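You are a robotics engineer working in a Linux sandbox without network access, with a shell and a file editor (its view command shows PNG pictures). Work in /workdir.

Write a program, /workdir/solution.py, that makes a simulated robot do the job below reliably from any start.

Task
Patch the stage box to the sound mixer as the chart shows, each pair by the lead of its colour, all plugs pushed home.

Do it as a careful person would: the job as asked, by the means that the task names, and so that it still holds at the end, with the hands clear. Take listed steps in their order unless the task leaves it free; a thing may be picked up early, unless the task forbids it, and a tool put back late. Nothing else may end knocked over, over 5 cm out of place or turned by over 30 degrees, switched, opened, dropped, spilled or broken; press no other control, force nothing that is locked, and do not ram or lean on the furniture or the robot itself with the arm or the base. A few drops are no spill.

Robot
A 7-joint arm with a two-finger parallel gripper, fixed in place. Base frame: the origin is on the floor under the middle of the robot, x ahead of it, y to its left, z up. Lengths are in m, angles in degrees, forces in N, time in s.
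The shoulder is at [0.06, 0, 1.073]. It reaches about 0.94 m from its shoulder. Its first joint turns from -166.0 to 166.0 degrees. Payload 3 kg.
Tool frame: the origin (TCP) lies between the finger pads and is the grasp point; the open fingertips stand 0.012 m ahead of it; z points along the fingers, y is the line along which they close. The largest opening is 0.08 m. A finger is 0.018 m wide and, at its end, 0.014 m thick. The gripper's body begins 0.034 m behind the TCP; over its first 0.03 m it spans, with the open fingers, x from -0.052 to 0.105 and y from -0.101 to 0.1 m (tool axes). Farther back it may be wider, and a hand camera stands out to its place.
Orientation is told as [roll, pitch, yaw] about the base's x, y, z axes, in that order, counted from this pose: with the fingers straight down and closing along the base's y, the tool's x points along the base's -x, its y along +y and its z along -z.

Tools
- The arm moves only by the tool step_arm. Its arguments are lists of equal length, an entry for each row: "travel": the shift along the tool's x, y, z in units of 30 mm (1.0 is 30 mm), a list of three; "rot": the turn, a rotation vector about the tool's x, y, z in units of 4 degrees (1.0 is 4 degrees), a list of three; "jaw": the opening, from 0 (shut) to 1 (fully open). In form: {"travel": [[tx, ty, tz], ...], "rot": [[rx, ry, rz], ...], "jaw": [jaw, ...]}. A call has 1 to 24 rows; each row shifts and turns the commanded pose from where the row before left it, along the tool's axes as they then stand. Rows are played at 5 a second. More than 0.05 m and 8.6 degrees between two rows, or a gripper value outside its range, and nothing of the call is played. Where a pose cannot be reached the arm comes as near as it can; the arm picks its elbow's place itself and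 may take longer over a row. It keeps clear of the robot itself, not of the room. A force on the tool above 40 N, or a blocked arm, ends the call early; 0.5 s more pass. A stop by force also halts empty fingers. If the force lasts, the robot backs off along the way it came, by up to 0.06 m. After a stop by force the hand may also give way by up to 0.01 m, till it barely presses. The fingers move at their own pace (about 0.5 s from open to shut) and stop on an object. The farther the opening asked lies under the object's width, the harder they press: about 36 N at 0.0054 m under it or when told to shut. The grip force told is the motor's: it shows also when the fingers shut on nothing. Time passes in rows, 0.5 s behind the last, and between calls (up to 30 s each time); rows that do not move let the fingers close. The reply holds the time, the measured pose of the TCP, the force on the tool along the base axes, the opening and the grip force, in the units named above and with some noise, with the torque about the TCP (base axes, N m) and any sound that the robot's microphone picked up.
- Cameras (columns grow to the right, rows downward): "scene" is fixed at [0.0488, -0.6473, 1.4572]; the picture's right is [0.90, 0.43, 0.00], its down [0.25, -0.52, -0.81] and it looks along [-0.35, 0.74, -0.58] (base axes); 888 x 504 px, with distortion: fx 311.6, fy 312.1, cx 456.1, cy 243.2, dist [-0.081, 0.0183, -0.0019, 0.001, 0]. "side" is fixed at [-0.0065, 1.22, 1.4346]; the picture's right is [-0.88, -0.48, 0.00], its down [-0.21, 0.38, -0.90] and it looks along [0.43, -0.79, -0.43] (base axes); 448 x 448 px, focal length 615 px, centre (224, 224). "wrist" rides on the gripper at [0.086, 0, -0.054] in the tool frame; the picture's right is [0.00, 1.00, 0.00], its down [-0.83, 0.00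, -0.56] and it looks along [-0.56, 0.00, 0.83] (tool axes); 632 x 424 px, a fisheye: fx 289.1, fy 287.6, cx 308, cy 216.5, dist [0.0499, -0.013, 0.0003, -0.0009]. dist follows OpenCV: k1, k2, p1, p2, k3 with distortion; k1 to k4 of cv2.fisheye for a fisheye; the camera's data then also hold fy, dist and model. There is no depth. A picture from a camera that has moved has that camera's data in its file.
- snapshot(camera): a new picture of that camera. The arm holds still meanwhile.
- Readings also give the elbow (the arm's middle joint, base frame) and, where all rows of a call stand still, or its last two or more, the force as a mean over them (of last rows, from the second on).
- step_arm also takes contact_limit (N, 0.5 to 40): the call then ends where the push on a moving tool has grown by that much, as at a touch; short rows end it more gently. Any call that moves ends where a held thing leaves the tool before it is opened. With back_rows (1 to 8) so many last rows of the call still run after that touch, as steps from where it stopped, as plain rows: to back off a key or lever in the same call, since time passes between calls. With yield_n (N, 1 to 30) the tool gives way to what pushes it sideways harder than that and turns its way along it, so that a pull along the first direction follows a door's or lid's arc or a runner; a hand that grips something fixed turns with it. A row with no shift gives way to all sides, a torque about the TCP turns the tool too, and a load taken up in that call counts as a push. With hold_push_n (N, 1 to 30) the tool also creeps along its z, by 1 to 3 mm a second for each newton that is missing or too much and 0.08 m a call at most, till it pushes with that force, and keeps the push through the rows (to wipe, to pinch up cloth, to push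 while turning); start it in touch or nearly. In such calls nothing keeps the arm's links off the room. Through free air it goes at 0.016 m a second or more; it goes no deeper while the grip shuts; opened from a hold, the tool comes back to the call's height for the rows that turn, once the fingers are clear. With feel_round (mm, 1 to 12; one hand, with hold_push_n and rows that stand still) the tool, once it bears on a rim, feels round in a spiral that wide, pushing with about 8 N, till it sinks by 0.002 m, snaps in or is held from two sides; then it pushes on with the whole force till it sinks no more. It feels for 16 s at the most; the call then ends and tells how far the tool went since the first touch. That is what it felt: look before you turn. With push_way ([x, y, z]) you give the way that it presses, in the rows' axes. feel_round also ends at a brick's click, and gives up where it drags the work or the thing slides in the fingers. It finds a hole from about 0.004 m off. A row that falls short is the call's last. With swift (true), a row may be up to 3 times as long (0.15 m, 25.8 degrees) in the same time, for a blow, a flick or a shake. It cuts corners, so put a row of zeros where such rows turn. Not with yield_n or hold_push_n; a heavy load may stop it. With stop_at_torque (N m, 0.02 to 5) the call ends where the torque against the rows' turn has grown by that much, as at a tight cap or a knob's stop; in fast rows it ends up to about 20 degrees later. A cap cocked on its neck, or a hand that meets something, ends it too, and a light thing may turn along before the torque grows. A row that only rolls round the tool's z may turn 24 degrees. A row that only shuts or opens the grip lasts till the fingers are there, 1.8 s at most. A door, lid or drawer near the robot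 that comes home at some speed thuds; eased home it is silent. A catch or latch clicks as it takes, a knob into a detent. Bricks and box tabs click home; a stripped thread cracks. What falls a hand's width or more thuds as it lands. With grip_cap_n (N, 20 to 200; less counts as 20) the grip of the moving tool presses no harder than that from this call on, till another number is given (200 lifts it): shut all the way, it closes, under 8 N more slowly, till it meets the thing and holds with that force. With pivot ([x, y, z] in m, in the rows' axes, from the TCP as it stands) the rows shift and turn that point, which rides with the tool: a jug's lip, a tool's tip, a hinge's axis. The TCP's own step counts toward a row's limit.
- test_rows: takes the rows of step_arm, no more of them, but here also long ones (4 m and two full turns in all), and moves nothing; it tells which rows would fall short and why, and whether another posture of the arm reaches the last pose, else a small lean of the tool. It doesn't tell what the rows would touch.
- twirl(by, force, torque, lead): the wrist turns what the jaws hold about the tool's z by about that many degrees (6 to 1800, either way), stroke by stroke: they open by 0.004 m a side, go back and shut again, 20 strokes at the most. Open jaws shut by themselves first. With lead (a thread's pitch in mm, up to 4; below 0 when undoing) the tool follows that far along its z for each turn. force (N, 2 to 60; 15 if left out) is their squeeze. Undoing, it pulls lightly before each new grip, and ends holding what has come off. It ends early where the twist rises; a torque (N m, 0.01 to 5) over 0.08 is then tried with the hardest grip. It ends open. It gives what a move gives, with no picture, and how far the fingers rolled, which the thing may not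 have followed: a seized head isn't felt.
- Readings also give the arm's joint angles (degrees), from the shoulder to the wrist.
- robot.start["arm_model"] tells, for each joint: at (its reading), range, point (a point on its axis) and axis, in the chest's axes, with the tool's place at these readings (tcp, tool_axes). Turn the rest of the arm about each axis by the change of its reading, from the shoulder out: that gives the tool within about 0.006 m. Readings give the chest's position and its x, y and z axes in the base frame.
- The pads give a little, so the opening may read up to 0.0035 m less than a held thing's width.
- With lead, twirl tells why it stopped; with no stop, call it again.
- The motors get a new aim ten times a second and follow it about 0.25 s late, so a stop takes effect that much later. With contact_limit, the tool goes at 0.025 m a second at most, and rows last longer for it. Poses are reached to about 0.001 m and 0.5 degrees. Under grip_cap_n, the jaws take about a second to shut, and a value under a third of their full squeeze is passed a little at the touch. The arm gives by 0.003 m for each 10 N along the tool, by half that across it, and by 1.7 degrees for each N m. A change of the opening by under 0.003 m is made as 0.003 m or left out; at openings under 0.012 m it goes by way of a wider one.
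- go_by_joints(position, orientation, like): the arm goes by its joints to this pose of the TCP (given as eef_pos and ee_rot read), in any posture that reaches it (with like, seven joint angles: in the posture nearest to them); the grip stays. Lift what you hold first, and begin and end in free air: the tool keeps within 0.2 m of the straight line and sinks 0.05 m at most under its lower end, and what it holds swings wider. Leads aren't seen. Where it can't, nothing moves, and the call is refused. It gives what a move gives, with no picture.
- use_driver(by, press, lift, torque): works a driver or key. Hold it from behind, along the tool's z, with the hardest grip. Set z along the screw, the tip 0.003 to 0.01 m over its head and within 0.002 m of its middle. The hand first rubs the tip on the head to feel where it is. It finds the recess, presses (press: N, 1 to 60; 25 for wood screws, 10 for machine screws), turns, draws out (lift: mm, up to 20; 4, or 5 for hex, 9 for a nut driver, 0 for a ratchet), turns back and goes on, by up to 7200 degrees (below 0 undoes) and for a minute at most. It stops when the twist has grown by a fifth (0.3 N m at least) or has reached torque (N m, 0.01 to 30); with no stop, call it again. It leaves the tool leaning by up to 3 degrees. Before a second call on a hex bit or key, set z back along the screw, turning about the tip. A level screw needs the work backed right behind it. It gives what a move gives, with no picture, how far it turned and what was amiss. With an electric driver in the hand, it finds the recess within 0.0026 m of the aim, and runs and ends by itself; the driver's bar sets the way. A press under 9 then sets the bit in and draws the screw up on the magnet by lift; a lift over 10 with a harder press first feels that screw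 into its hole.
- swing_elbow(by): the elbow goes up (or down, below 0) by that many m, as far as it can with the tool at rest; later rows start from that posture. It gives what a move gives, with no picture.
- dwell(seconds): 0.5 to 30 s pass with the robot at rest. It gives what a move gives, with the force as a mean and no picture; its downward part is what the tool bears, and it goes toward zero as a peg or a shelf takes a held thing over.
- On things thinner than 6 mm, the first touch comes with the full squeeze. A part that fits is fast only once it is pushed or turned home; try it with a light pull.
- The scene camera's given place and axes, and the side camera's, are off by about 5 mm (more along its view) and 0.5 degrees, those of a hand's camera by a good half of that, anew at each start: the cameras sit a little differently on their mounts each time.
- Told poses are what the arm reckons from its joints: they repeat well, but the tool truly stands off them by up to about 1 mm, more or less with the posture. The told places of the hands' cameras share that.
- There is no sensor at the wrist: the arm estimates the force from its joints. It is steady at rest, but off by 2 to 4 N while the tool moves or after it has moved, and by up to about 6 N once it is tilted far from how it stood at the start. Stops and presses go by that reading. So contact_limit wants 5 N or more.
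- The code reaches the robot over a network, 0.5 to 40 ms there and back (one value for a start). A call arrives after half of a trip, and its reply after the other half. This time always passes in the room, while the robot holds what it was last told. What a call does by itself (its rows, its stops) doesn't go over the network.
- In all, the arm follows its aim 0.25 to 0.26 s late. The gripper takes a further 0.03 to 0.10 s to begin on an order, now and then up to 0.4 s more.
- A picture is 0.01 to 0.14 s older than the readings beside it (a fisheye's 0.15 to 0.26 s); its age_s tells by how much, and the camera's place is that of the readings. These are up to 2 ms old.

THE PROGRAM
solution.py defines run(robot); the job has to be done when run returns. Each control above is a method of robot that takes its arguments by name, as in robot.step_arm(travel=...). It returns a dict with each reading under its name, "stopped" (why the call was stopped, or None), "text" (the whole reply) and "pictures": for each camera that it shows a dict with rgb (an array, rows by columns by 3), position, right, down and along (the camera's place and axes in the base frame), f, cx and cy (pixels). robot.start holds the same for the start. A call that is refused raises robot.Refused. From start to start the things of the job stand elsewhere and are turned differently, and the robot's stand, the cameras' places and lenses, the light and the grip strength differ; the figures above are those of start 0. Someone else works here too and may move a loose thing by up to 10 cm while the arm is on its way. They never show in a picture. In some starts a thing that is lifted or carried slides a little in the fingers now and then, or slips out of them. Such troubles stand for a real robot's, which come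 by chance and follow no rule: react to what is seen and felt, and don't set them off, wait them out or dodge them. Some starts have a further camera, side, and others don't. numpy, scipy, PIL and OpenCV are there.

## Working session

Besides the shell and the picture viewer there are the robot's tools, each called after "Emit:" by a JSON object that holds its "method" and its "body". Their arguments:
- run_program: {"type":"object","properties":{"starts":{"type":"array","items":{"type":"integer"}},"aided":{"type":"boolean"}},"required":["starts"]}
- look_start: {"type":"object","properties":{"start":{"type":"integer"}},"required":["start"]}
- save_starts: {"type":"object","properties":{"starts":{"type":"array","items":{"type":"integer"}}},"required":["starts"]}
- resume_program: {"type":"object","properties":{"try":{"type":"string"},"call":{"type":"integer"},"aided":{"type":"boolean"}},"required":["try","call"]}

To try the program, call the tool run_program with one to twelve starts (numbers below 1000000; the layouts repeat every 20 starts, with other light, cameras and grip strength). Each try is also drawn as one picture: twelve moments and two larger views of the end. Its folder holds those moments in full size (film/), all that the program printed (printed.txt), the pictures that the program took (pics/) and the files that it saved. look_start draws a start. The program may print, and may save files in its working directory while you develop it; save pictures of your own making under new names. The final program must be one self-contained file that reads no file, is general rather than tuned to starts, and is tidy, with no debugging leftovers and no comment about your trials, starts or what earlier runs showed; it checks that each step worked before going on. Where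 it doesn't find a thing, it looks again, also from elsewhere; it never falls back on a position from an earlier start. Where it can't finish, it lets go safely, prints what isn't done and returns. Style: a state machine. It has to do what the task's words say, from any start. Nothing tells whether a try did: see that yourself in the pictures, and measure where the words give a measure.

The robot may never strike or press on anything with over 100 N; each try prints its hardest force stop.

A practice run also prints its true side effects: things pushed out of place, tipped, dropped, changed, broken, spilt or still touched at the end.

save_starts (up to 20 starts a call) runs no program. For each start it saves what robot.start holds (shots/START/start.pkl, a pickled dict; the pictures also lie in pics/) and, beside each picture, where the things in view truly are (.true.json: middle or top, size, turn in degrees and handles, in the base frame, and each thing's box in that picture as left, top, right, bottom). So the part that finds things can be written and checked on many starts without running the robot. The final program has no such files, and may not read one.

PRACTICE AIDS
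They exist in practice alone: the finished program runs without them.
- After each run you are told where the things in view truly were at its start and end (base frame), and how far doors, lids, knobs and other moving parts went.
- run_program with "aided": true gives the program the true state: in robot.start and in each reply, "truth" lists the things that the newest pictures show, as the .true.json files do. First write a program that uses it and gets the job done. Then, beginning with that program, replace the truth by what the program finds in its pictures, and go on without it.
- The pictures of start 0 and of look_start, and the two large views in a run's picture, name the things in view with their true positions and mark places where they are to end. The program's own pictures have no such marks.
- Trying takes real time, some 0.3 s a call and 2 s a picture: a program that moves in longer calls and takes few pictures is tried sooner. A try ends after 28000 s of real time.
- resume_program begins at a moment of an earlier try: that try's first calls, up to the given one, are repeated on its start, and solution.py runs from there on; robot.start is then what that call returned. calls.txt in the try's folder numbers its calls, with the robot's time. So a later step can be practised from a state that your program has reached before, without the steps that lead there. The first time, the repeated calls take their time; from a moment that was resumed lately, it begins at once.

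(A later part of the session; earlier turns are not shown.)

```bash
cd /workdir && diff -r src_bak_037 src | head -400
```

```text
diff -r src_bak_037/a_head.py src/a_head.py
6c6
< first pinched by the ends of its barrel and laid down where there is room.
---
> first taken by the ends of its barrel or by its cord, and laid where there is room.
54a55
> PAD_GIVE = 0.001                            # by which the opening reads less than a held thing's width
113a115,118
> 
>     def is_like(self, other):
>         return (flat_distance(self.position, other.position) < 0.008
>                 and abs(wrap(self.yaw - other.yaw)) < 10 and abs(self.lean - other.lean) < 5)
diff -r src_bak_037/d_plugs.py src/d_plugs.py
54a55,60
>         streaks = cv2.morphologyEx(blur(np.log(light + 10), 1.0), cv2.MORPH_TOPHAT, disc(4))
>         self.cords = np.maximum(self.coloured, np.clip((streaks - 0.04) / 0.04, 0, 1) * self.seen)
> 
>     def read(self, image, points):
>         """The values of one of this map's images at points of the table."""
>         return sample(image, self.sheet.cells(points))
118a125,138
> 
>     def follow_cord(self, plug):
>         """The places near a plug where its cord shows, as (length from the barrel's middle, point, yaw)."""
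>         share, turns = blur(self.shares[plug.colour], 1.0), np.arange(-24, 25, 2)
>         point, yaw, step = plug.point(BOOT_END), plug.yaw + 180, 0.008
>         for length in np.arange(step - BOOT_END, 0.145, step):
>             ways = np.array([heading(yaw + turn) for turn in turns])
>             ahead = point + ways[:, None] * np.linspace(0.002, 0.02, 10)[:, None]
>             aside = 0.006 * np.cross(UP, ways)[:, None]
>             ridge = self.read(share, ahead) - (self.read(share, ahead + aside) + self.read(share, ahead - aside)) / 2
>             best = np.argmax(ridge.mean(1) - 0.002 * np.abs(turns))
>             point, yaw = point + step * ways[best], yaw + turns[best]
>             if ridge[best, :7].min() > 0.15:
>                 yield length, point, yaw
diff -r src_bak_037/f_room.py src/f_room.py
17,18c17,18
<     opening: float
<     room: float
---
>     opening: float    # of the fingers as they come down
>     width: float      # of what they shut on
22c22
<         return abs(opening - (0.03 if self.opening == PINCH_OPENING else 0.0125)) < 0.003
---
>         return abs(opening + PAD_GIVE - self.width) < 0.003
72a73
>         self.misses = []       # the hand's poses in which it failed to take a plug aside
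144c145
<     def best_grasp(self, ways, others, spare):
---
>     def best_grasp(self, grasps, others, spare):
146,151c147,152
<         best = None
<         for plug, pose, opening in ways:
<             if self.arm.reaches(pose, 2 * spare):
<                 room = self.clearance(pose, opening, others)
<                 if best is None or room > best.room + 0.0005:
<                     best = Grasp(plug, pose, opening, room)
---
>         best, most_room = None, spare - 0.0015
>         for grasp in grasps:
>             if self.arm.reaches(grasp.pose, 2 * spare) and sum(map(grasp.pose.is_like, self.misses)) < 2:
>                 room = self.clearance(grasp.pose, grasp.opening, others)
>                 if room > most_room + 0.0005:
>                     best, most_room = grasp, room
154c155
<         return best if best is not None and best.room > spare - 0.001 else None
---
>         return best
163c164,165
<                 yield plug, Pose(grip + (FINGERTIP - DEEP_GRIP) * UP, plug.yaw, lean), opening
---
>                 pose = Pose(grip + (FINGERTIP - DEEP_GRIP) * UP, plug.yaw, lean)
>                 yield Grasp(plug, pose, opening, 2 * BARREL_RADIUS)
184c186,187
<                 yield squared, pose.shifted(aside * across - (FINGERTIP + PINCH_RISE) * along), PINCH_OPENING
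---
>                 pose = pose.shifted(aside * across - (FINGERTIP + PINCH_RISE) * along)
>                 yield Grasp(squared, pose, PINCH_OPENING, 2 * BARREL_HALF)
189c192
<                 yield squared, pose.shifted(rise * UP - FINGERTIP * pose.axes[:, 2]), 0.027
---
>                 yield Grasp(squared, pose.shifted(rise * UP - FINGERTIP * pose.axes[:, 2]), 0.027, 2 * BARREL_RADIUS)
193a197,224
>     def cord_grasp(self, plug, table_map, spare=0.0):
>         """A grasp by a stretch of the plug's cord that no other cord lies beside or hangs over, or None."""
>         eye = table_map.view.position
>         hanging = [point for end in self.seated for point in self.seated_plug(end).point(np.arange(-0.13, 0, 0.01))]
>         choices = [(length, point, yaw, skew) for length, point, yaw in table_map.follow_cord(plug)
>                    if length > 0.045 and all(flat_distance(point, other) > 0.035 for other in hanging)
>                    for skew in (0, -15, 15, -30, 30, -45, 45)]
> 
>         def ways():
>             for length, point, yaw, skew in sorted(choices, key=lambda choice: choice[0] + 0.0015 * abs(choice[3])):
>                 slant, axis = np.radians(abs(skew)), -heading(yaw + skew)
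>                 opening = 2 * (FINGER_HALF_WIDTH * np.tan(slant) + CORD_RADIUS / np.cos(slant) + 0.006)
>                 swept = grid(np.linspace(-0.01, 0.01, 11), np.linspace(-1, 1, 31) * (opening / 2 + 0.013))
>                 swept = swept @ [axis, np.cross(UP, axis)]
>                 beside = point + swept[np.abs(swept @ heading(yaw + 90)) > 2.2 * CORD_RADIUS]
>                 if table_map.read(table_map.cords, beside).mean() > 0.02:
>                     continue
>                 point = eye + (point - eye) * (self.height + CORD_RADIUS - eye[2]) / (point[2] - eye[2])
>                 trailing = Plug(plug.colour, point + length * axis, axis)
>                 for turn in (0, 180):
>                     pose = Pose(point, trailing.yaw + turn).at_height(self.height + FINGERTIP + 0.0005)
>                     yield Grasp(trailing, pose, opening, 2 * CORD_RADIUS)
> 
>         return self.best_grasp(ways(), [plug, *self.others(plug)], spare)
> 
>     def nearest_map(self, point):
>         return min(self.maps, key=lambda table_map: flat_distance(table_map.view.position, point))
> 
196,197c227,228
<         nearest = min(self.maps, key=lambda table_map: flat_distance(table_map.view.position, points.mean(0)))
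<         return sample(nearest.clutter, nearest.sheet.cells(points))
---
>         nearest = self.nearest_map(points.mean(0))
>         return nearest.read(nearest.clutter, points)
202c233
<         The lead's other plug is among them if it lies too near a box, as it can only be tugged out by this one.
---
>         So are those that can hardly be taken even now, as each lead that is plugged in makes that harder.
213c244,245
<             return min(each.distance(plug.centre) for each in self.boxes) < 0.05 and self.any_grasp(plug, SPARE) is None
---
>             from_boxes = min(each.distance(plug.centre) for each in self.boxes)
>             return from_boxes < 0.05 and self.any_grasp(plug, 2 * SPARE) is None
216,217c248
<                 if other != end and box.distance(plug.centre) < 0.1 and is_at_risk(plug)
<                 or other == partner_of(end) and is_hemmed_in(plug)]
---
>                 if other != end and (box.distance(plug.centre) < 0.1 and is_at_risk(plug) or is_hemmed_in(plug))]
diff -r src_bak_037/g_job.py src/g_job.py
245a246,251
>     def grasp_to_move(self, plug, table_map, spare=0.0):
>         """The surest grasp that there is room for to move a plug aside, or None."""
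>         table = self.table
>         return (table.any_grasp(plug, spare) or table.cord_grasp(plug, table_map, spare)
>                 or (table.any_grasp(plug, spare, daring=True) if self.daring else None))
> 
247c253
<         """Get ready to move this end's plug, or, if there is no grasp for it, to tug at it by its lead's other plug.
---
>         """Get ready to move this end's plug, or else to tug at it by its lead's other plug.
251,257c257,265
<         table = self.table
<         self.end, self.purpose = end, purpose
<         self.grasp = table.any_grasp(table.loose[end], SPARE / 2, self.daring)
<         if self.grasp is None and partner_of(end) in table.loose and self.tries["moves", partner_of(end)] < 3:
<             self.end, self.purpose = partner_of(end), Purpose.TUG
<             self.grasp = table.any_grasp(table.loose[self.end], SPARE / 2, self.daring)
<         return self.grasp is not None and table.free_place(self.end, self.grasp, self.purpose) is not None
---
>         table, ways = self.table, [(end, purpose)]
>         if partner_of(end) in table.loose and self.tries["moves", partner_of(end)] < 3:
>             ways.append((partner_of(end), Purpose.TUG))
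>         for self.end, self.purpose in ways:
>             plug = table.loose[self.end]
>             self.grasp = self.grasp_to_move(plug, table.nearest_map(plug.centre), SPARE / 2)
>             if self.grasp is not None:
>                 return table.free_place(self.end, self.grasp, self.purpose) is not None
>         return False
275c283
<             near = self.table.map(view, guess.centre, 0.2, 0.2)
---
>             near = self.table.map(view, guess.centre, 0.32, 0.32)
309c317
<         if (sample(near.clutter, near.sheet.cells(swept)) > 0.6).mean() > 0.02:
---
>         if (near.read(near.clutter, swept) > 0.6).mean() > 0.02:
311c319
<         self.grasp, arm.asked_opening = Grasp(plug, pose, grasp.opening, grasp.room), grasp.opening
---
>         self.grasp, arm.asked_opening = replace(grasp, pose=pose), grasp.opening
339c347
<         grasp = table.any_grasp(found[0], daring=self.daring)
---
>         grasp = self.grasp_to_move(*found)
344a353
>             table.misses.append(grasp.pose)
349a359
>             table.misses.append(grasp.pose)
515c525
<         if arm.opening > 0.004 and not arm.move(arm.pose.at_height(height), pose.at_height(height), step=0.02):
---
>         if arm.opening > 0.002 and not arm.move(arm.pose.at_height(height), pose.at_height(height), step=0.02):
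diff -r src_bak_037/z_debug.py src/z_debug.py
34c34
<     if CUR[0] != 'choose' or p is None: say('  place', end, d.name, f"grasp op{g.opening} yaw{wrap(g.pose.yaw - self.front.yaw):.0f} lean{g.pose.lean:.0f} roll{g.pose.roll:.0f} room{g.room*1000:.1f} ->", None if p is None else (mm(self.front.local(p.position)[:2]), round(wrap(p.yaw - self.front.yaw))), f"{time.process_time() - t:.1f}s")
---
>     if CUR[0] != 'choose' or p is None: say('  place', end, d.name, f"grasp op{g.opening:.3f} yaw{wrap(g.pose.yaw - self.front.yaw):.0f} lean{g.pose.lean:.0f} roll{g.pose.roll:.0f} w{g.width*1000:.0f} ->", None if p is None else (mm(self.front.local(p.position)[:2]), round(wrap(p.yaw - self.front.yaw))), f"{time.process_time() - t:.1f}s")
```

```bash
cd /workdir && cat src/f_room.py
```

```text
# --------------------------------------------------------------------------
# Room for the hand
# --------------------------------------------------------------------------

class Purpose(Enum):
    """Why a plug is moved to another place on the table."""
    MAKE_ROOM = auto()    # for the hand; its cord stays as taut as it is
    DRAW_OUT = auto()     # so that its cord will just span to the socket of the other end
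    TUG = auto()          # so that its cord pulls the other plug along


@dataclass
class Grasp:
    """A way to take a plug, with the plug as it will lie between the shut fingers."""
    plug: Plug
    pose: Pose
    opening: float    # of the fingers as they come down
    width: float      # of what they shut on

    def fits(self, opening):
        """Whether the shut fingers' opening is that of this grasp."""
        return abs(opening + PAD_GIVE - self.width) < 0.003

    def pose_for(self, laid):
        """The hand's pose that puts the plug in another place."""
        turn = laid.yaw - self.plug.yaw
        offset = Rotation.from_euler("z", turn, degrees=True).apply(self.pose.position - self.plug.centre)
        return replace(self.pose, position=laid.centre + offset, yaw=self.pose.yaw + turn)


@lru_cache(maxsize=None)
def hand_points(opening):
    """Points all over the underside of the hand, in the tool frame."""
    parts = [grid(*(np.linspace(low, high, int(abs(high - low) / 0.009) + 2) for low, high in part[:2]), [max(part[2])])
             for part in hand_parts(opening)]
    return np.concatenate(parts)


def partner_of(end):
    return end[0], 1 - end[1]


def find_edge(views, front, beyond):
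    """The table's front edge, as a box's face: the straightest step of colour, at least so far from `front`."""
    centre = front.middle - (beyond + 0.05) * front.inward - SOCKET_HEIGHT * UP
    sheet = Sheet(centre, front.right, -front.inward, 0.9, 0.34, 0.002)
    lines = [Box(front.middle - out * front.inward, front.yaw + turn)
             for out, turn in grid(beyond + np.arange(0, 0.15, 0.002), np.arange(-15, 15.1, 0.25))]
    cells = sheet.cells([line.middle + np.outer(np.linspace(-0.44, 0.44, 111), line.right) for line in lines])
    support = length = 0
    for view in views:
        image, covered = sheet.draw(view)
        image = np.log(cv2.medianBlur(image.astype(np.uint8), 9).astype(np.float32) + 25)
        step = np.linalg.norm(cv2.Sobel(image - blur(image, 3), cv2.CV_32F, 0, 1), axis=-1)
        seen = sample(cv2.erode(covered.astype(np.float32), disc(5)), cells)
        support += (np.tanh(sample(step, cells) / 0.3) * seen).sum(1)
        length += seen.sum(1)
    return lines[np.argmax(support / (length + 20))]


class Table:
    """What is known of the things on the table, and where that leaves room for the hand."""

    def __init__(self, arm, boxes, marks):
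        self.arm, self.boxes, self.marks = arm, boxes, marks
        self.front, self.surveyed = between(boxes), list(boxes)
        self.height = boxes[0].middle[2] - SOCKET_HEIGHT
        self.sockets = {}      # (colour, box number): socket number
        self.seated = set()    # those of these ends that are plugged in
        self.loose = {}        # end: the plug that is to go there
        self.maps = []         # of the latest scan
        self.edge = None       # the table's front edge
        self.misses = []       # the hand's poses in which it failed to take a plug aside

    def socket(self, end):
        return self.boxes[end[1]].socket(self.sockets[end])

    def seated_plug(self, end):
        inward = self.boxes[end[1]].inward
        return Plug(end[0], self.socket(end) + (HOME_DEPTH - PIN_END) * inward, inward)

    def steadiness(self, end):
        """The push on this end's socket that its box bears without sliding or turning."""
        lever = flat_distance(self.socket(end), self.boxes[end[1]].middle)
        return BOX_FRICTION / np.hypot(1, lever / FRICTION_RADIUS)

    def from_edge(self, point):
        return -self.edge.local(point)[..., 1]

    def slack(self, end):
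        """How much cord is left over, and would shove the lead's other plug along, once this end is plugged in."""
        other, bend = self.loose.get(partner_of(end)), self.seated_plug(end).point(-CORD_BEND)
        return 0.0 if other is None else EASY_SPAN - flat_distance(bend, other.centre)

    def track_boxes(self, view):
        """Follow a box that is in view, since a push may shift it."""
        for number, box in enumerate(self.boxes):
            if abs(box.local(view.position)[0]) < 0.1:
                found = track_box(view, box, self.marks[number])
                ends = [0, SOCKETS - 1]
                if found is not None and np.linalg.norm(found.socket(ends) - box.socket(ends), axis=-1).max() > 0.001:
                    self.boxes[number] = found

    def hidden(self, view):
        """A mask of the pixels where the hand, a box or a seated plug hides the table."""
        edges = np.linspace(-BOX_LENGTH / 2, BOX_LENGTH / 2, 11)
        solids = [box.middle + grid(stretch, [0, BOX_DEPTH], [-SOCKET_HEIGHT, BOX_HEIGHT - SOCKET_HEIGHT])
                  @ [box.right, box.inward, UP] for box in self.boxes for stretch in zip(edges, edges[1:])]
        solids += [self.seated_plug(end).solid(BOOT_END, BARREL_HALF, BARREL_RADIUS + 0.001) for end in self.seated]
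        return np.maximum(view.hand, view.cover(solids))

    def map(self, view, centre, width, depth):
        centre = np.array([centre[0], centre[1], self.height + BARREL_RADIUS])
        sheet = Sheet(centre, self.front.right, -self.front.inward, width, depth, 0.001)
        return TableMap(view, sheet, self.hidden(view))

    def clearance(self, pose, opening, others):
        """The least gap between the hand and the things that it must not touch."""
        points = pose.position + hand_points(round(opening, 3)) @ pose.axes.T
        body = points[(points - pose.position) @ pose.axes[:, 2] < -0.02]
        gaps = [min(box.distance(points).min() for box in self.boxes) - 0.003,
                body[:, 2].min() - self.height - 2 * BARREL_RADIUS]
        spines = [plug.spine() for plug in others if flat_distance(plug.centre, pose.position) < 0.1]
        along = np.arange(BARREL_HALF, BOOT_END, -0.005)
        spines += [(self.seated_plug(end).point(along), np.where(along > -BARREL_HALF, 0.009, 0.006))
                   for end in self.seated if flat_distance(self.socket(end), pose.position) < 0.15]
        for centres, radii in spines:
            offsets = points[:, None] - centres
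            offsets[..., 2] = np.maximum(offsets[..., 2], 0)
            gaps.append((np.linalg.norm(offsets, axis=-1) - radii).min())
        return float(min(gaps))

    def lean_for(self, end):
        """The least lean at which the arm can push a plug into this socket with some stretch to spare."""
        box = self.boxes[end[1]]
        for lean in range(4, 21):
            if self.arm.reaches(Pose(self.socket(end) + 0.01 * UP, box.yaw, lean), 0.008):
                break
        return lean

    def others(self, plug):
        return [other for other in self.loose.values()
                if other.colour != plug.colour or flat_distance(other.centre, plug.centre) > 0.03]

    def best_grasp(self, grasps, others, spare):
        """The first of some grasps that has ample room, or else the roomiest, or None."""
        best, most_room = None, spare - 0.0015
        for grasp in grasps:
            if self.arm.reaches(grasp.pose, 2 * spare) and sum(map(grasp.pose.is_like, self.misses)) < 2:
                room = self.clearance(grasp.pose, grasp.opening, others)
                if room > most_room + 0.0005:
                    best, most_room = grasp, room
                if room > 0.002 + spare:
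                    break
        return best

    def side_grasp(self, plug, end, spare=0.0, others=None):
        """A grasp by the flanks with which the plug can be pushed into its socket, or None."""
        side, lean = unit(np.cross(UP, plug.axis)), self.lean_for(end) + plug.slope

        def ways():
            for opening, aside, along in itertools.product((0.028, 0.024, 0.02), (0, -1, 1), (-0.002, -0.005, 0.001)):
                grip = plug.point(along) + aside * (opening / 2 - 0.0095) * side
                pose = Pose(grip + (FINGERTIP - DEEP_GRIP) * UP, plug.yaw, lean)
                yield Grasp(plug, pose, opening, 2 * BARREL_RADIUS)

        return self.best_grasp(ways(), self.others(plug) if others is None else others, spare)

    def any_grasp(self, plug, spare=0.0, daring=False):
        """A grasp that is good enough to move the plug: by the ends of its barrel or by its flanks, or None.

        Fingers that both lean and stand askew may squeeze the plug out: that takes `daring`.
        """
        def stances(turn, skew):
            if heading(plug.yaw + turn) @ self.front.inward < 0:
                turn += 180
            both_ways = [(turn, lean) for lean in (0, 10, 18, 24, 28)]
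            both_ways += [(turn + 180, -lean) for lean in (0, 10, 20, 30)]
            return [stance for stance in both_ways if daring or skew == 0 or abs(stance[1]) <= 10]

        def ways(skew):
            for aside, (turn, lean) in itertools.product((0, -0.003, 0.003), stances(90, skew)):
                pose = Pose(plug.centre + BARREL_HALF * abs(plug.axis[2]) * UP, plug.yaw + turn, lean).spun(skew)
                across, closing, along = pose.axes.T
                squared = Plug(plug.colour, plug.centre, closing * np.sign(closing @ plug.axis))
                pose = pose.shifted(aside * across - (FINGERTIP + PINCH_RISE) * along)
                yield Grasp(squared, pose, PINCH_OPENING, 2 * BARREL_HALF)
            squared = Plug(plug.colour, plug.centre, heading(plug.yaw + skew))
            for turn, lean in stances(0, skew):
                pose = Pose(plug.centre, squared.yaw + turn, lean)
                rise = FINGER_HALF_WIDTH * abs(pose.axes[2, 0]) - DEEP_GRIP
                yield Grasp(squared, pose.shifted(rise * UP - FINGERTIP * pose.axes[:, 2]), 0.027, 2 * BARREL_RADIUS)

        grasps = (self.best_grasp(ways(skew), self.others(plug), spare) for skew in (0, -6, 6, -12, 12, -20, 20))
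        return next((grasp for grasp in grasps if grasp is not None), None)

    def cord_grasp(self, plug, table_map, spare=0.0):
        """A grasp by a stretch of the plug's cord that no other cord lies beside or hangs over, or None."""
        eye = table_map.view.position
        hanging = [point for end in self.seated for point in self.seated_plug(end).point(np.arange(-0.13, 0, 0.01))]
        choices = [(length, point, yaw, skew) for length, point, yaw in table_map.follow_cord(plug)
                   if length > 0.045 and all(flat_distance(point, other) > 0.035 for other in hanging)
                   for skew in (0, -15, 15, -30, 30, -45, 45)]

        def ways():
            for length, point, yaw, skew in sorted(choices, key=lambda choice: choice[0] + 0.0015 * abs(choice[3])):
                slant, axis = np.radians(abs(skew)), -heading(yaw + skew)
                opening = 2 * (FINGER_HALF_WIDTH * np.tan(slant) + CORD_RADIUS / np.cos(slant) + 0.006)
                swept = grid(np.linspace(-0.01, 0.01, 11), np.linspace(-1, 1, 31) * (opening / 2 + 0.013))
                swept = swept @ [axis, np.cross(UP, axis)]
                beside = point + swept[np.abs(swept @ heading(yaw + 90)) > 2.2 * CORD_RADIUS]
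                if table_map.read(table_map.cords, beside).mean() > 0.02:
                    continue
                point = eye + (point - eye) * (self.height + CORD_RADIUS - eye[2]) / (point[2] - eye[2])
                trailing = Plug(plug.colour, point + length * axis, axis)
                for turn in (0, 180):
                    pose = Pose(point, trailing.yaw + turn).at_height(self.height + FINGERTIP + 0.0005)
                    yield Grasp(trailing, pose, opening, 2 * CORD_RADIUS)

        return self.best_grasp(ways(), [plug, *self.others(plug)], spare)

    def nearest_map(self, point):
        return min(self.maps, key=lambda table_map: flat_distance(table_map.view.position, point))

    def clutter(self, points):
        """How surely something lies at these points of the table, by the latest scan."""
        nearest = self.nearest_map(points.mean(0))
        return nearest.read(nearest.clutter, points)

    def in_the_way(self, end):
        """The ends whose plugs this end's plug would shut in, or its cord would sweep against the box.

        So are those that can hardly be taken even now, as each lead that is plugged in makes that harder.
        """
        box, width = self.boxes[end[1]], 0.105 if partner_of(end) in self.seated else 0.05
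        afterwards = copy(self)
        afterwards.seated = self.seated | {end}

        def is_at_risk(plug):
            aside = np.abs((plug.spine()[0] - self.socket(end)) @ box.right).min()
            return aside < width or aside < 0.15 and afterwards.any_grasp(plug, SPARE) is None

        def is_hemmed_in(plug):
            from_boxes = min(each.distance(plug.centre) for each in self.boxes)
            return from_boxes < 0.05 and self.any_grasp(plug, 2 * SPARE) is None

        return [other for other, plug in self.loose.items()
                if other != end and (box.distance(plug.centre) < 0.1 and is_at_risk(plug) or is_hemmed_in(plug))]

    def awkwardness(self, laid, end, source, others):
        """How ill a place suits a plug whose cord comes from `source`, as a length."""
        from_boxes = min(box.distance(laid.centre) for box in self.boxes)
        own_socket = self.front.local(self.socket(end))[0]
        past_socket = np.sign(own_socket) * (self.front.local(laid.centre)[0] - own_socket)
        spine, side = laid.spine()[0], np.cross(UP, laid.axis)
        beside = laid.centre + grid([-0.008, 0, 0.008], np.linspace(-0.016, 0.016, 11)) @ [laid.axis, side]
        cord = laid.centre + np.outer(np.arange(0.03, 0.2, 0.01), unit((source - laid.centre) * [1, 1, 0]))
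        gap, cord_gap = 0.04, 0.03
        for other in others:
            gap = min(gap, np.linalg.norm(spine[:, None] - other.point([BOOT_END, 0, 0.02, PIN_END]), axis=-1).min())
            cord_gap = min(cord_gap, np.linalg.norm(cord - other.centre, axis=-1).min())
        return (0.15 * self.clutter(spine).mean() + 0.1 * self.clutter(beside).mean() - 4 * gap - 4 * cord_gap
                + 2 * max(0.15 - from_boxes, 0) + 2 * max(0.05 - self.from_edge(laid.centre), 0)
                + 1.5 * max(0.02 - past_socket, 0))

    def free_place(self, end, grasp, purpose):
        """The hand's pose for laying a plug where it can be taken by its flanks, or None."""
        plug, partner, others = grasp.plug, partner_of(end), self.others(grasp.plug)
        bend = self.seated_plug(partner).point(-CORD_BEND)
        if partner in self.seated:
            source = bend
        else:
            source = self.loose[partner].centre if partner in self.loose else plug.point(-CORD_LENGTH)
        anchor, span, least, weight = {
            Purpose.MAKE_ROOM: (source, flat_distance(plug.centre, source), -np.inf, 1),
            Purpose.DRAW_OUT: (bend, EASY_SPAN, -np.inf, 2),
            Purpose.TUG: (source, CORD_LENGTH - 2 * BOOT_END + TUG_LENGTH, -0.6 * TUG_LENGTH, 2),
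        }[purpose]
        swing = 0.5 * np.clip(wrap(plug.yaw - yaw_of(plug.centre - source)), -40, 40)
        side = np.sign(self.front.local(self.socket(end))[0])
        places = []
        for across, from_edge in grid(np.arange(0.1, 0.431, 0.015), np.arange(0.025, 0.2, 0.005)):
            centre = self.edge.middle + side * across * self.edge.right + from_edge * self.edge.inward
            centre[2] = self.height + BARREL_RADIUS
            pull = flat_distance(centre, anchor) - span
            if least < pull < max(EASY_SPAN - span, 0) + 0.06:
                laid = Plug(plug.colour, centre, heading(yaw_of(centre - source) + swing))
                cost = (0.5 * flat_distance(centre, plug.centre) + 0.5 * abs(from_edge - self.from_edge(plug.centre))
                        + weight * abs(pull) + self.awkwardness(laid, end, source, others))
                places.append((cost, laid))
        best_places = [laid for _, laid in sorted(places, key=lambda place: place[0])[:80]]
        for springs, place, turn in itertools.product(((0, -12, 12), (0,)), best_places, (0, -15, 15, -30, 30)):
            laid = [Plug(place.colour, place.centre, heading(place.yaw + turn + spring)) for spring in springs]
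            pose = grasp.pose_for(laid[0])
            if (self.arm.reaches(pose) and self.clearance(pose, grasp.opening, others) > 0.002
                    and all(self.side_grasp(each, end, SPARE, others) for each in laid)):
                return pose
        return None
```

```bash
cd /workdir && sed -n 1,400p src/g_job.py
```

```text
# --------------------------------------------------------------------------
# The job, as a state machine: each state does one step and returns the next
# --------------------------------------------------------------------------

class Job:
    def __init__(self, robot):
        self.arm = Arm(robot)
        self.table = None
        self.views = []           # of the boxes, while they are surveyed
        self.glimpse = None
        self.end = None           # the end that is being worked on: (colour, box number)
        self.grasp = None
        self.held = None          # the plug in the fingers, in the tool frame
        self.hole = None          # where the hole of its socket was seen
        self.purpose = None       # of moving a plug aside
        self.daring = False       # whether a grasp that may well miss will do for that
        self.parted = None        # the hand's pose when it last let go of something
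        self.proud = None         # how far a plug in its socket is from home
        self.snapped = set()      # the ends that were heard to snap in
        self.home = set()         # the ends that were home when last seen
        self.tries = Counter()

    def run(self):
        state = self.look_round
        while state is not None:
            try:
                state = state()
            except self.arm.robot.Refused as refusal:
                print("The robot refused a call:", refusal)
                state = self.give_up if self.spent("refusals", 3) else self.let_go
            except Snagged:
                state = self.give_up if self.spent("snags", 8) else self.unhook

    def spent(self, what, limit):
        """Count one more try at something, and tell whether that is one too many."""
        self.tries[what] += 1
        return self.tries[what] > limit

    # ---- moves that several states use

    def rise(self, height):
        """Draw the empty hand up by so much."""
        if not self.arm.creep(self.arm.within_reach(self.arm.pose.shifted(height * UP))):
            raise Snagged

    def travel(self, pose, opening=None):
        """Take the empty hand to a pose, over everything that is on the table."""
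        floor = (self.table.height if self.table else USUAL_TABLE_HEIGHT) + TRAVEL_HEIGHT
        if self.arm.position[2] < floor - 0.005:
            self.rise(floor - self.arm.position[2])
        if opening is not None:
            self.arm.asked_opening = opening
        over = self.arm.within_reach(pose.at_height(max(floor, pose.position[2])))
        stopped = self.arm.move(over, step=0.045, turn=8)
        if self.parted is not None and self.arm.is_pulled():
            raise Snagged
        if not stopped and self.arm.is_twisted() and abs(pose.lean) < 25:
            self.arm.move(self.arm.within_reach(over.at_height(floor + 0.12)), step=0.045)
            self.arm.untwist()
            stopped = self.arm.move(over, step=0.045)
        return stopped or (self.arm.move(pose, step=0.025) if pose.position[2] < floor else None)

    def swing(self, yaw, radius):
        """Take the hand round the shoulder, high over the table."""
        arm = self.arm
        now = yaw_of(arm.position - arm.shoulder)
        arc = [Pose(arm.shoulder + radius * heading(angle), angle, 5).at_height(USUAL_TABLE_HEIGHT + 0.33)
               for angle in np.linspace(now, yaw, int(abs(yaw - now) / 40) + 2)[1:]]
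        arm.move(*arc, step=0.045, turn=8)

    def open_fingers(self, opening, height):
        """Let go, and draw the hand up by so much."""
        self.arm.grip(opening)
        self.held, self.parted = None, self.arm.pose
        self.rise(height)

    def reach_over(self, pose, opening):
        """Like `travel`, but by the direct way if the hand is nearly there."""
        if flat_distance(self.arm.position, pose.position) > 0.06 or abs(wrap(self.arm.pose.yaw - pose.yaw)) > 35:
            return self.travel(pose, opening)
        self.arm.asked_opening = opening
        return self.arm.move(pose, step=0.015)

    def look_from(self, box, across, out, height, turn=0.0, lean=0.0):
        """A view from a place given in a box's own axes."""
        position = box.middle + across * box.right - out * box.inward + (height - SOCKET_HEIGHT) * UP
        self.travel(self.arm.within_reach(Pose(position, box.yaw + turn, lean)), FULL_OPENING)
        self.arm.wait()
        return self.arm.look()

    def in_room(self, plug):
        """A plug given in the tool frame, in the base frame."""
        pose = self.arm.pose
        return replace(plug, centre=pose.position + pose.axes @ plug.centre, axis=pose.axes @ plug.axis)

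    def in_hand(self, plug):
        """A plug given in the base frame, in the tool frame."""
        pose = self.arm.pose
        return replace(plug, centre=(plug.centre - pose.position) @ pose.axes, axis=plug.axis @ pose.axes)

    # ---- states: the boxes and the chart

    def look_round(self):
        """Look for the blue stage box, turning farther aside each time."""
        turns = (0, -45, 45, -90, 90, -20, 20, -135, 135)
        if self.spent("looks round", len(turns)):
            return self.wind_up
        ahead = yaw_of(np.array(self.arm.robot.start["eef_pos"]) - self.arm.shoulder)
        yaw = float(np.clip(ahead + turns[self.tries["looks round"] - 1], -150, 150))
        radius = 0.5
        for _ in range(2):
            self.swing(yaw, radius)
            self.glimpse = glimpse_stage_box(self.arm.look(), self.arm.shoulder)
            if self.glimpse is None:
                return self.look_round
            yaw = yaw_of(self.glimpse.middle - self.arm.shoulder)
            radius = np.clip(flat_distance(self.glimpse.middle, self.arm.shoulder) - 0.15, 0.35, 0.62)
        return self.survey_boxes

    def survey_boxes(self):
        """Measure both rows of sockets, and with them the camera's error on its mount."""
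        self.views = [self.look_from(self.glimpse, 0, 0.13, 0.18, lean=30)]
        stage = find_row(self.views[0], self.glimpse)
        if stage is None:
            return self.look_round
        for side in (1, -1):
            guess = Box(stage.middle + side * 1.2 * BOX_LENGTH * stage.right, stage.yaw)
            self.views.append(self.look_from(guess, 0, 0.12, 0.16, lean=30))
            mixer = find_row(self.views[-1], guess)
            if mixer is not None:
                break
        else:
            return self.look_round
        from_above = []
        for box in (mixer, stage):
            for side in (1, -1):
                self.views.append(self.look_from(box, 0.03 * side, 0.06, 0.13, turn=32 * side, lean=20))
            from_above.insert(0, [self.look_from(box, across, *OVERVIEW) for across in (-0.05, 0.05)])
        boxes, all_views = [stage, mixer], sum(from_above, self.views)
        for search in (0.009, 0.005, 0.003):
            boxes, self.arm.mount_error, miss = calibrate(all_views, boxes, self.arm.mount_error, search)
        if miss > 0.7:
            self.arm.mount_error = np.zeros(6)
            return self.look_round
        self.table = Table(self.arm, boxes, [known_marks(views, box) for views, box in zip(from_above, boxes)])
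        return self.study_chart

    def study_chart(self):
        """Read the chart against the labels on the boxes, from one place after another."""
        labels = [read_labels(self.views, box) for box in self.table.boxes]
        places = [(0, 0.0, 0.24, 0, 48), (0.06, -0.02, 0.27, 0, 44), (-0.06, -0.02, 0.27, 0, 44),
                  (0, 0.04, 0.22, 0, 52), (0.15, 0.0, 0.25, 0, 48), (-0.15, 0.0, 0.25, 0, 48)]
        for place in places:
            chart = read_chart(self.look_from(self.table.front, *place), self.table.boxes, labels)
            if chart is not None:
                self.table.sockets = {(colour, box): pair[box] for colour, pair in chart.items() for box in (0, 1)}
                return self.scan
        return self.look_round

    # ---- states: which plug is next

    def pending(self):
        """The ends that are still to be plugged in, in the order of their turns.

        They go from the gap between the boxes outward, so that no plug is carried across a seated cord.
        Of two that are as far from the gap, the one nearer to the table's edge is made fast first.
        """
        table = self.table

        def turn(end):
            from_gap = np.argsort(np.argsort([flat_distance(table.boxes[end[1]].socket(index), table.front.middle)
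                                              for index in range(SOCKETS)]))[table.sockets[end]]
            from_edge = table.from_edge(table.loose[end].centre) if table.edge and end in table.loose else 0.0
            return self.tries["failed", end] // 4, from_gap, from_edge

        ends = [end for end in table.sockets if end not in table.seated and self.tries["failed", end] < 12]
        return sorted(ends, key=turn)

    def scan(self):
        """Find the loose plugs, with more views as long as the next one is missing."""
        table = self.table
        if not self.pending():
            return self.inspect
        near = np.sign(table.front.local(self.arm.position)[0]) or 1.0
        places = [(0.2 * near, *OVERVIEW), (-0.2 * near, *OVERVIEW), (-0.36 * near, 0.08, 0.2, 0, -15),
                  (0, *OVERVIEW), (0.36 * near, 0.08, 0.2, 0, -15),
                  (0.18 * near, 0.08, 0.14, 0, 10), (-0.18 * near, 0.08, 0.14, 0, 10),
                  (-0.16, 0.14, 0.2, 70, -15), (0.16, 0.14, 0.2, -70, -15)]
        table.maps, sightings = [], []
        for across, *stance in places:
            view = self.look_from(table.front, across, *stance)
            table.track_boxes(view)
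            middle = table.front.middle + across * table.front.right - 0.14 * table.front.inward
            table.maps.append(table.map(view, middle, 0.56, 0.42))
            for plug in (plug for colour in COLOURS for plug in table.maps[-1].find_plugs(colour)):
                plug.score *= 1 - 0.5 * max(flat_distance(plug.centre, view.position) - 0.1, 0)
                sightings.append(plug)
            self.assign(sightings, 0.62)
            wanted = table.sockets if table.edge is None else self.pending()[:1]
            if len(table.maps) >= 2 and all(end in table.loose for end in wanted):
                break
        else:
            self.assign(sightings, 0.5)
        if table.edge is None:
            outermost = max([table.front.local(plug.centre)[1] for plug in table.loose.values()] + [0.15])
            table.edge = find_edge([table_map.view for table_map in table.maps], table.front, outermost - 0.04)
        return self.choose

    def assign(self, sightings, least_score):
        """Pair the plugs that were seen with the ends that still need one."""
        table = self.table
        table.loose = {}
        for colour in COLOURS:
            ends = [(colour, box) for box in (0, 1) if (colour, box) not in table.seated]
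            plugs = distinct(plug for plug in sightings if plug.colour == colour and plug.score > least_score)
            ways = np.array([[flat_distance(plug.centre, table.socket(end)) ** 2 for end in ends]
                             for plug in plugs[:len(ends)]])
            if ways.size:
                table.loose.update((ends[e], plugs[p]) for p, e in zip(*linear_sum_assignment(ways)))

    def choose(self):
        """Settle on a plug, and on whether it or another one must be moved aside first."""
        table, pending = self.table, self.pending()
        next_ends = [end for k, end in enumerate(pending) if all(earlier[1] != end[1] for earlier in pending[:k])]
        for end, choosy in [(end, True) for end in next_ends] + [(end, False) for end in pending]:
            if end not in table.loose:
                continue
            self.daring = not choosy
            chores = [(partner_of(end), Purpose.DRAW_OUT)] if table.slack(end) > 0.08 else []
            chores += [(other, Purpose.MAKE_ROOM) for other in table.in_the_way(end)]
            chores = [chore for chore in chores if self.tries["chores", end, chore] < 5]
            for chore in chores:
                if self.plan_move(*chore):
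                    self.tries["chores", end, chore] += 1
                    return self.move_aside
            if chores and choosy:
                continue
            grasp = table.side_grasp(table.loose[end], end, SPARE)
            if (grasp is None or self.tries["picks", end] >= 2) and self.plan_move(end, Purpose.MAKE_ROOM):
                return self.move_aside
            if grasp is not None:
                self.end, self.grasp = end, grasp
                return self.pick_up
        return self.inspect if self.spent("idle scans", 3) else self.scan

    def grasp_to_move(self, plug, table_map, spare=0.0):
        """The surest grasp that there is room for to move a plug aside, or None."""
        table = self.table
        return (table.any_grasp(plug, spare) or table.cord_grasp(plug, table_map, spare)
                or (table.any_grasp(plug, spare, daring=True) if self.daring else None))

    def plan_move(self, end, purpose):
        """Get ready to move this end's plug, or else to tug at it by its lead's other plug.

        Tells whether there is a grasp and a place for that.
        """
        table, ways = self.table, [(end, purpose)]
        if partner_of(end) in table.loose and self.tries["moves", partner_of(end)] < 3:
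            ways.append((partner_of(end), Purpose.TUG))
        for self.end, self.purpose in ways:
            plug = table.loose[self.end]
            self.grasp = self.grasp_to_move(plug, table.nearest_map(plug.centre), SPARE / 2)
            if self.grasp is not None:
                return table.free_place(self.end, self.grasp, self.purpose) is not None
        return False

    def failed(self, state):
        """Count a failure against the end in hand, and go on with a state."""
        self.tries["failed", self.end] += 1
        return state

    # ---- states: taking a plug

    def close_up(self, pose):
        """Measure the chosen plug from a pose over it: (the plug, a map of its surroundings), or None."""
        guess = self.table.loose[self.end]
        if self.travel(pose, self.grasp.opening):
            return None
        for offset in (None, 0.04 * UP, 0.03 * UP - 0.04 * heading(pose.yaw)):
            if offset is not None:
                self.arm.move(self.arm.within_reach(pose.shifted(offset)), step=0.015)
            view = self.arm.look()
            near = self.table.map(view, guess.centre, 0.32, 0.32)
            plugs = [plug for plug in near.find_plugs(guess.colour) if plug.score > 0.35
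                     and flat_distance(plug.centre, guess.centre) < 0.025 and plug.axis @ guess.axis > 0.8]
            if plugs:
                break
        else:
            return None
        lying = fit_plug(plugs[0], view, np.array([0.002, 0.002, 1e-5, 6.0, 0.01]))
        raised = fit_plug(plugs[0], view, np.array([0.003, 0.003, 0.003, 6.0, 3.0]))
        return (raised if raised.centre[2] > lying.centre[2] + 0.0015 and raised.score > lying.score else lying), near

    def descend(self, pose):
        """Lower the open fingers, gently at the last.  Tells whether they got there."""
        self.arm.move(pose.shifted(0.02 * UP), step=0.015)
        self.arm.move(pose, step=0.0025, contact_limit=9)
        return self.arm.is_at(pose)

    def lay_down(self, pose):
        """Lower the held plug till it lies on the table."""
        if not self.arm.move(pose.shifted(0.015 * UP), step=0.012):
            self.arm.move(pose, step=0.003, contact_limit=7)

    def pick_up(self):
        """Take the plug by its flanks, lift it and see how it sits in the fingers."""
        table, arm = self.table, self.arm
        self.tries["picks", self.end] += 1
        found = self.close_up(self.grasp.pose.shifted(HOVER * UP))
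        grasp = found and table.side_grasp(found[0], self.end)
        if not grasp:
            return self.failed(self.scan)
        plug, near = found
        pose = grasp.pose
        reach = np.arange(0.0105, grasp.opening / 2 + 0.016, 0.001)
        swept = pose.position + grid(np.linspace(-0.01, 0.01, 9), [*-reach, *reach]) @ [plug.axis, pose.axes[:, 1]]
        if (near.read(near.clutter, swept) > 0.6).mean() > 0.02:
            pose = pose.at_height(max(pose.position[2], table.height + FINGERTIP + 2 * CORD_RADIUS - 0.0003))
        self.grasp, arm.asked_opening = replace(grasp, pose=pose), grasp.opening
        if not self.descend(pose):
            return self.failed(self.let_go)
        centre = (plug.centre - arm.position) @ arm.axes * [1, 0, 1]
        self.held = Plug(plug.colour, centre, unit(plug.axis @ arm.axes * [1, 0, 1]))
        arm.grip(0.0, grip_cap_n=200)
        if not grasp.fits(arm.opening):
            return self.failed(self.let_go)
        lifted = arm.creep(arm.within_reach(pose.at_height(table.height + CARRY_HEIGHT)))
        return self.carry if lifted and self.measure_held(arm.look()) else self.failed(self.put_back)

    def measure_held(self, view):
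        """Fit the plug in the fingers anew.  Tells whether it is there and sits well enough to be plugged in."""
        if not self.grasp.fits(self.arm.opening):
            return False
        guess = self.in_room(self.held)
        plug = fit_plug(guess, view, np.array([0.003, 0.0007, 0.0015, 1.0, 3.0]))
        self.held = self.in_hand(plug)
        return plug.score > 0.4 and self.held.centre[2] < FINGERTIP

    def move_aside(self):
        """Take the plug in any way that there is room for, and lay it where it can be taken by its flanks."""
        table, arm = self.table, self.arm
        over = table.loose[self.end].centre - 0.02 * table.front.inward + 0.07 * UP
        found = self.close_up(arm.within_reach(Pose(over, table.front.yaw)))
        if found is None:
            return self.failed(self.scan)
        table.loose[self.end] = found[0]
        grasp = self.grasp_to_move(*found)
        place = grasp and table.free_place(self.end, grasp, self.purpose)
        if place is None:
            return self.failed(self.choose)
        self.grasp = grasp
        if self.reach_over(grasp.pose.shifted(HOVER * UP), grasp.opening) or not self.descend(grasp.pose):
            table.misses.append(grasp.pose)
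            return self.failed(self.let_go)
        arm.grip(0.0, grip_cap_n=20)
        high = table.height + 0.06
        clear = grasp.pose.shifted(0.03 * unit(place.position - grasp.pose.position)).at_height(high)
        if not (grasp.fits(arm.opening) and arm.creep(grasp.pose.shifted(0.008 * UP), clear, place.at_height(high))):
            table.misses.append(grasp.pose)
            return self.failed(self.put_back)
        self.lay_down(place.shifted(0.001 * UP))
        self.tries["picks", self.end] = 0
        return self.failed(self.let_go) if self.spent(("moves", self.end), 3) else self.let_go

    # ---- states: plugging in

    def entry_pose(self, socket, gap):
        """The hand's pose with the held plug in line with a socket and its tip `gap` before it."""
        axis, box = self.held.axis, self.table.boxes[self.end[1]]
        pose = Pose(socket - gap * box.inward, box.yaw - np.degrees(np.arcsin(axis[1])),
                    np.degrees(np.arctan2(axis[2], -axis[0])))
        return pose.shifted(-pose.axes @ self.held.point(PIN_END))

    def carry(self):
        """Bring the plug before its socket."""
        pose = self.entry_pose(self.table.socket(self.end), 0.027)
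        if (self.arm.move(pose.at_height(self.table.height + CARRY_HEIGHT), step=0.02, turn=6)
                or self.arm.move(pose, step=0.005, contact_limit=12)):
            return self.failed(self.put_back)
        return self.aim

    def aim(self):
        """Measure the pin and the socket's ring in one picture, and put the tip before the hole."""
        arm, box = self.arm, self.table.boxes[self.end[1]]
        view = arm.look()
        if not self.measure_held(view):
            return self.failed(self.put_back)
        plug, socket = self.in_room(self.held), self.table.socket(self.end)
        hidden = np.maximum(view.fingers, view.cover([plug.solid(BOOT_END, BARREL_HALF, BARREL_RADIUS),
                                                      plug.solid(BARREL_HALF, PIN_END, PIN_RADIUS)]))
        pixel = locate_ring(view, box, socket, 0.005, hidden)
        if pixel is None and self.tries["failed", self.end] == 0:
            return self.failed(self.put_back)
        self.hole = socket if pixel is None else view.hit(pixel, socket, box.inward)
        arm.move(self.entry_pose(self.hole, 0.008), step=0.008)
        arm.move(self.entry_pose(self.hole, 0.003))
        return self.insert

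    def depth(self):
        """How far the held plug's tip is in its socket."""
```

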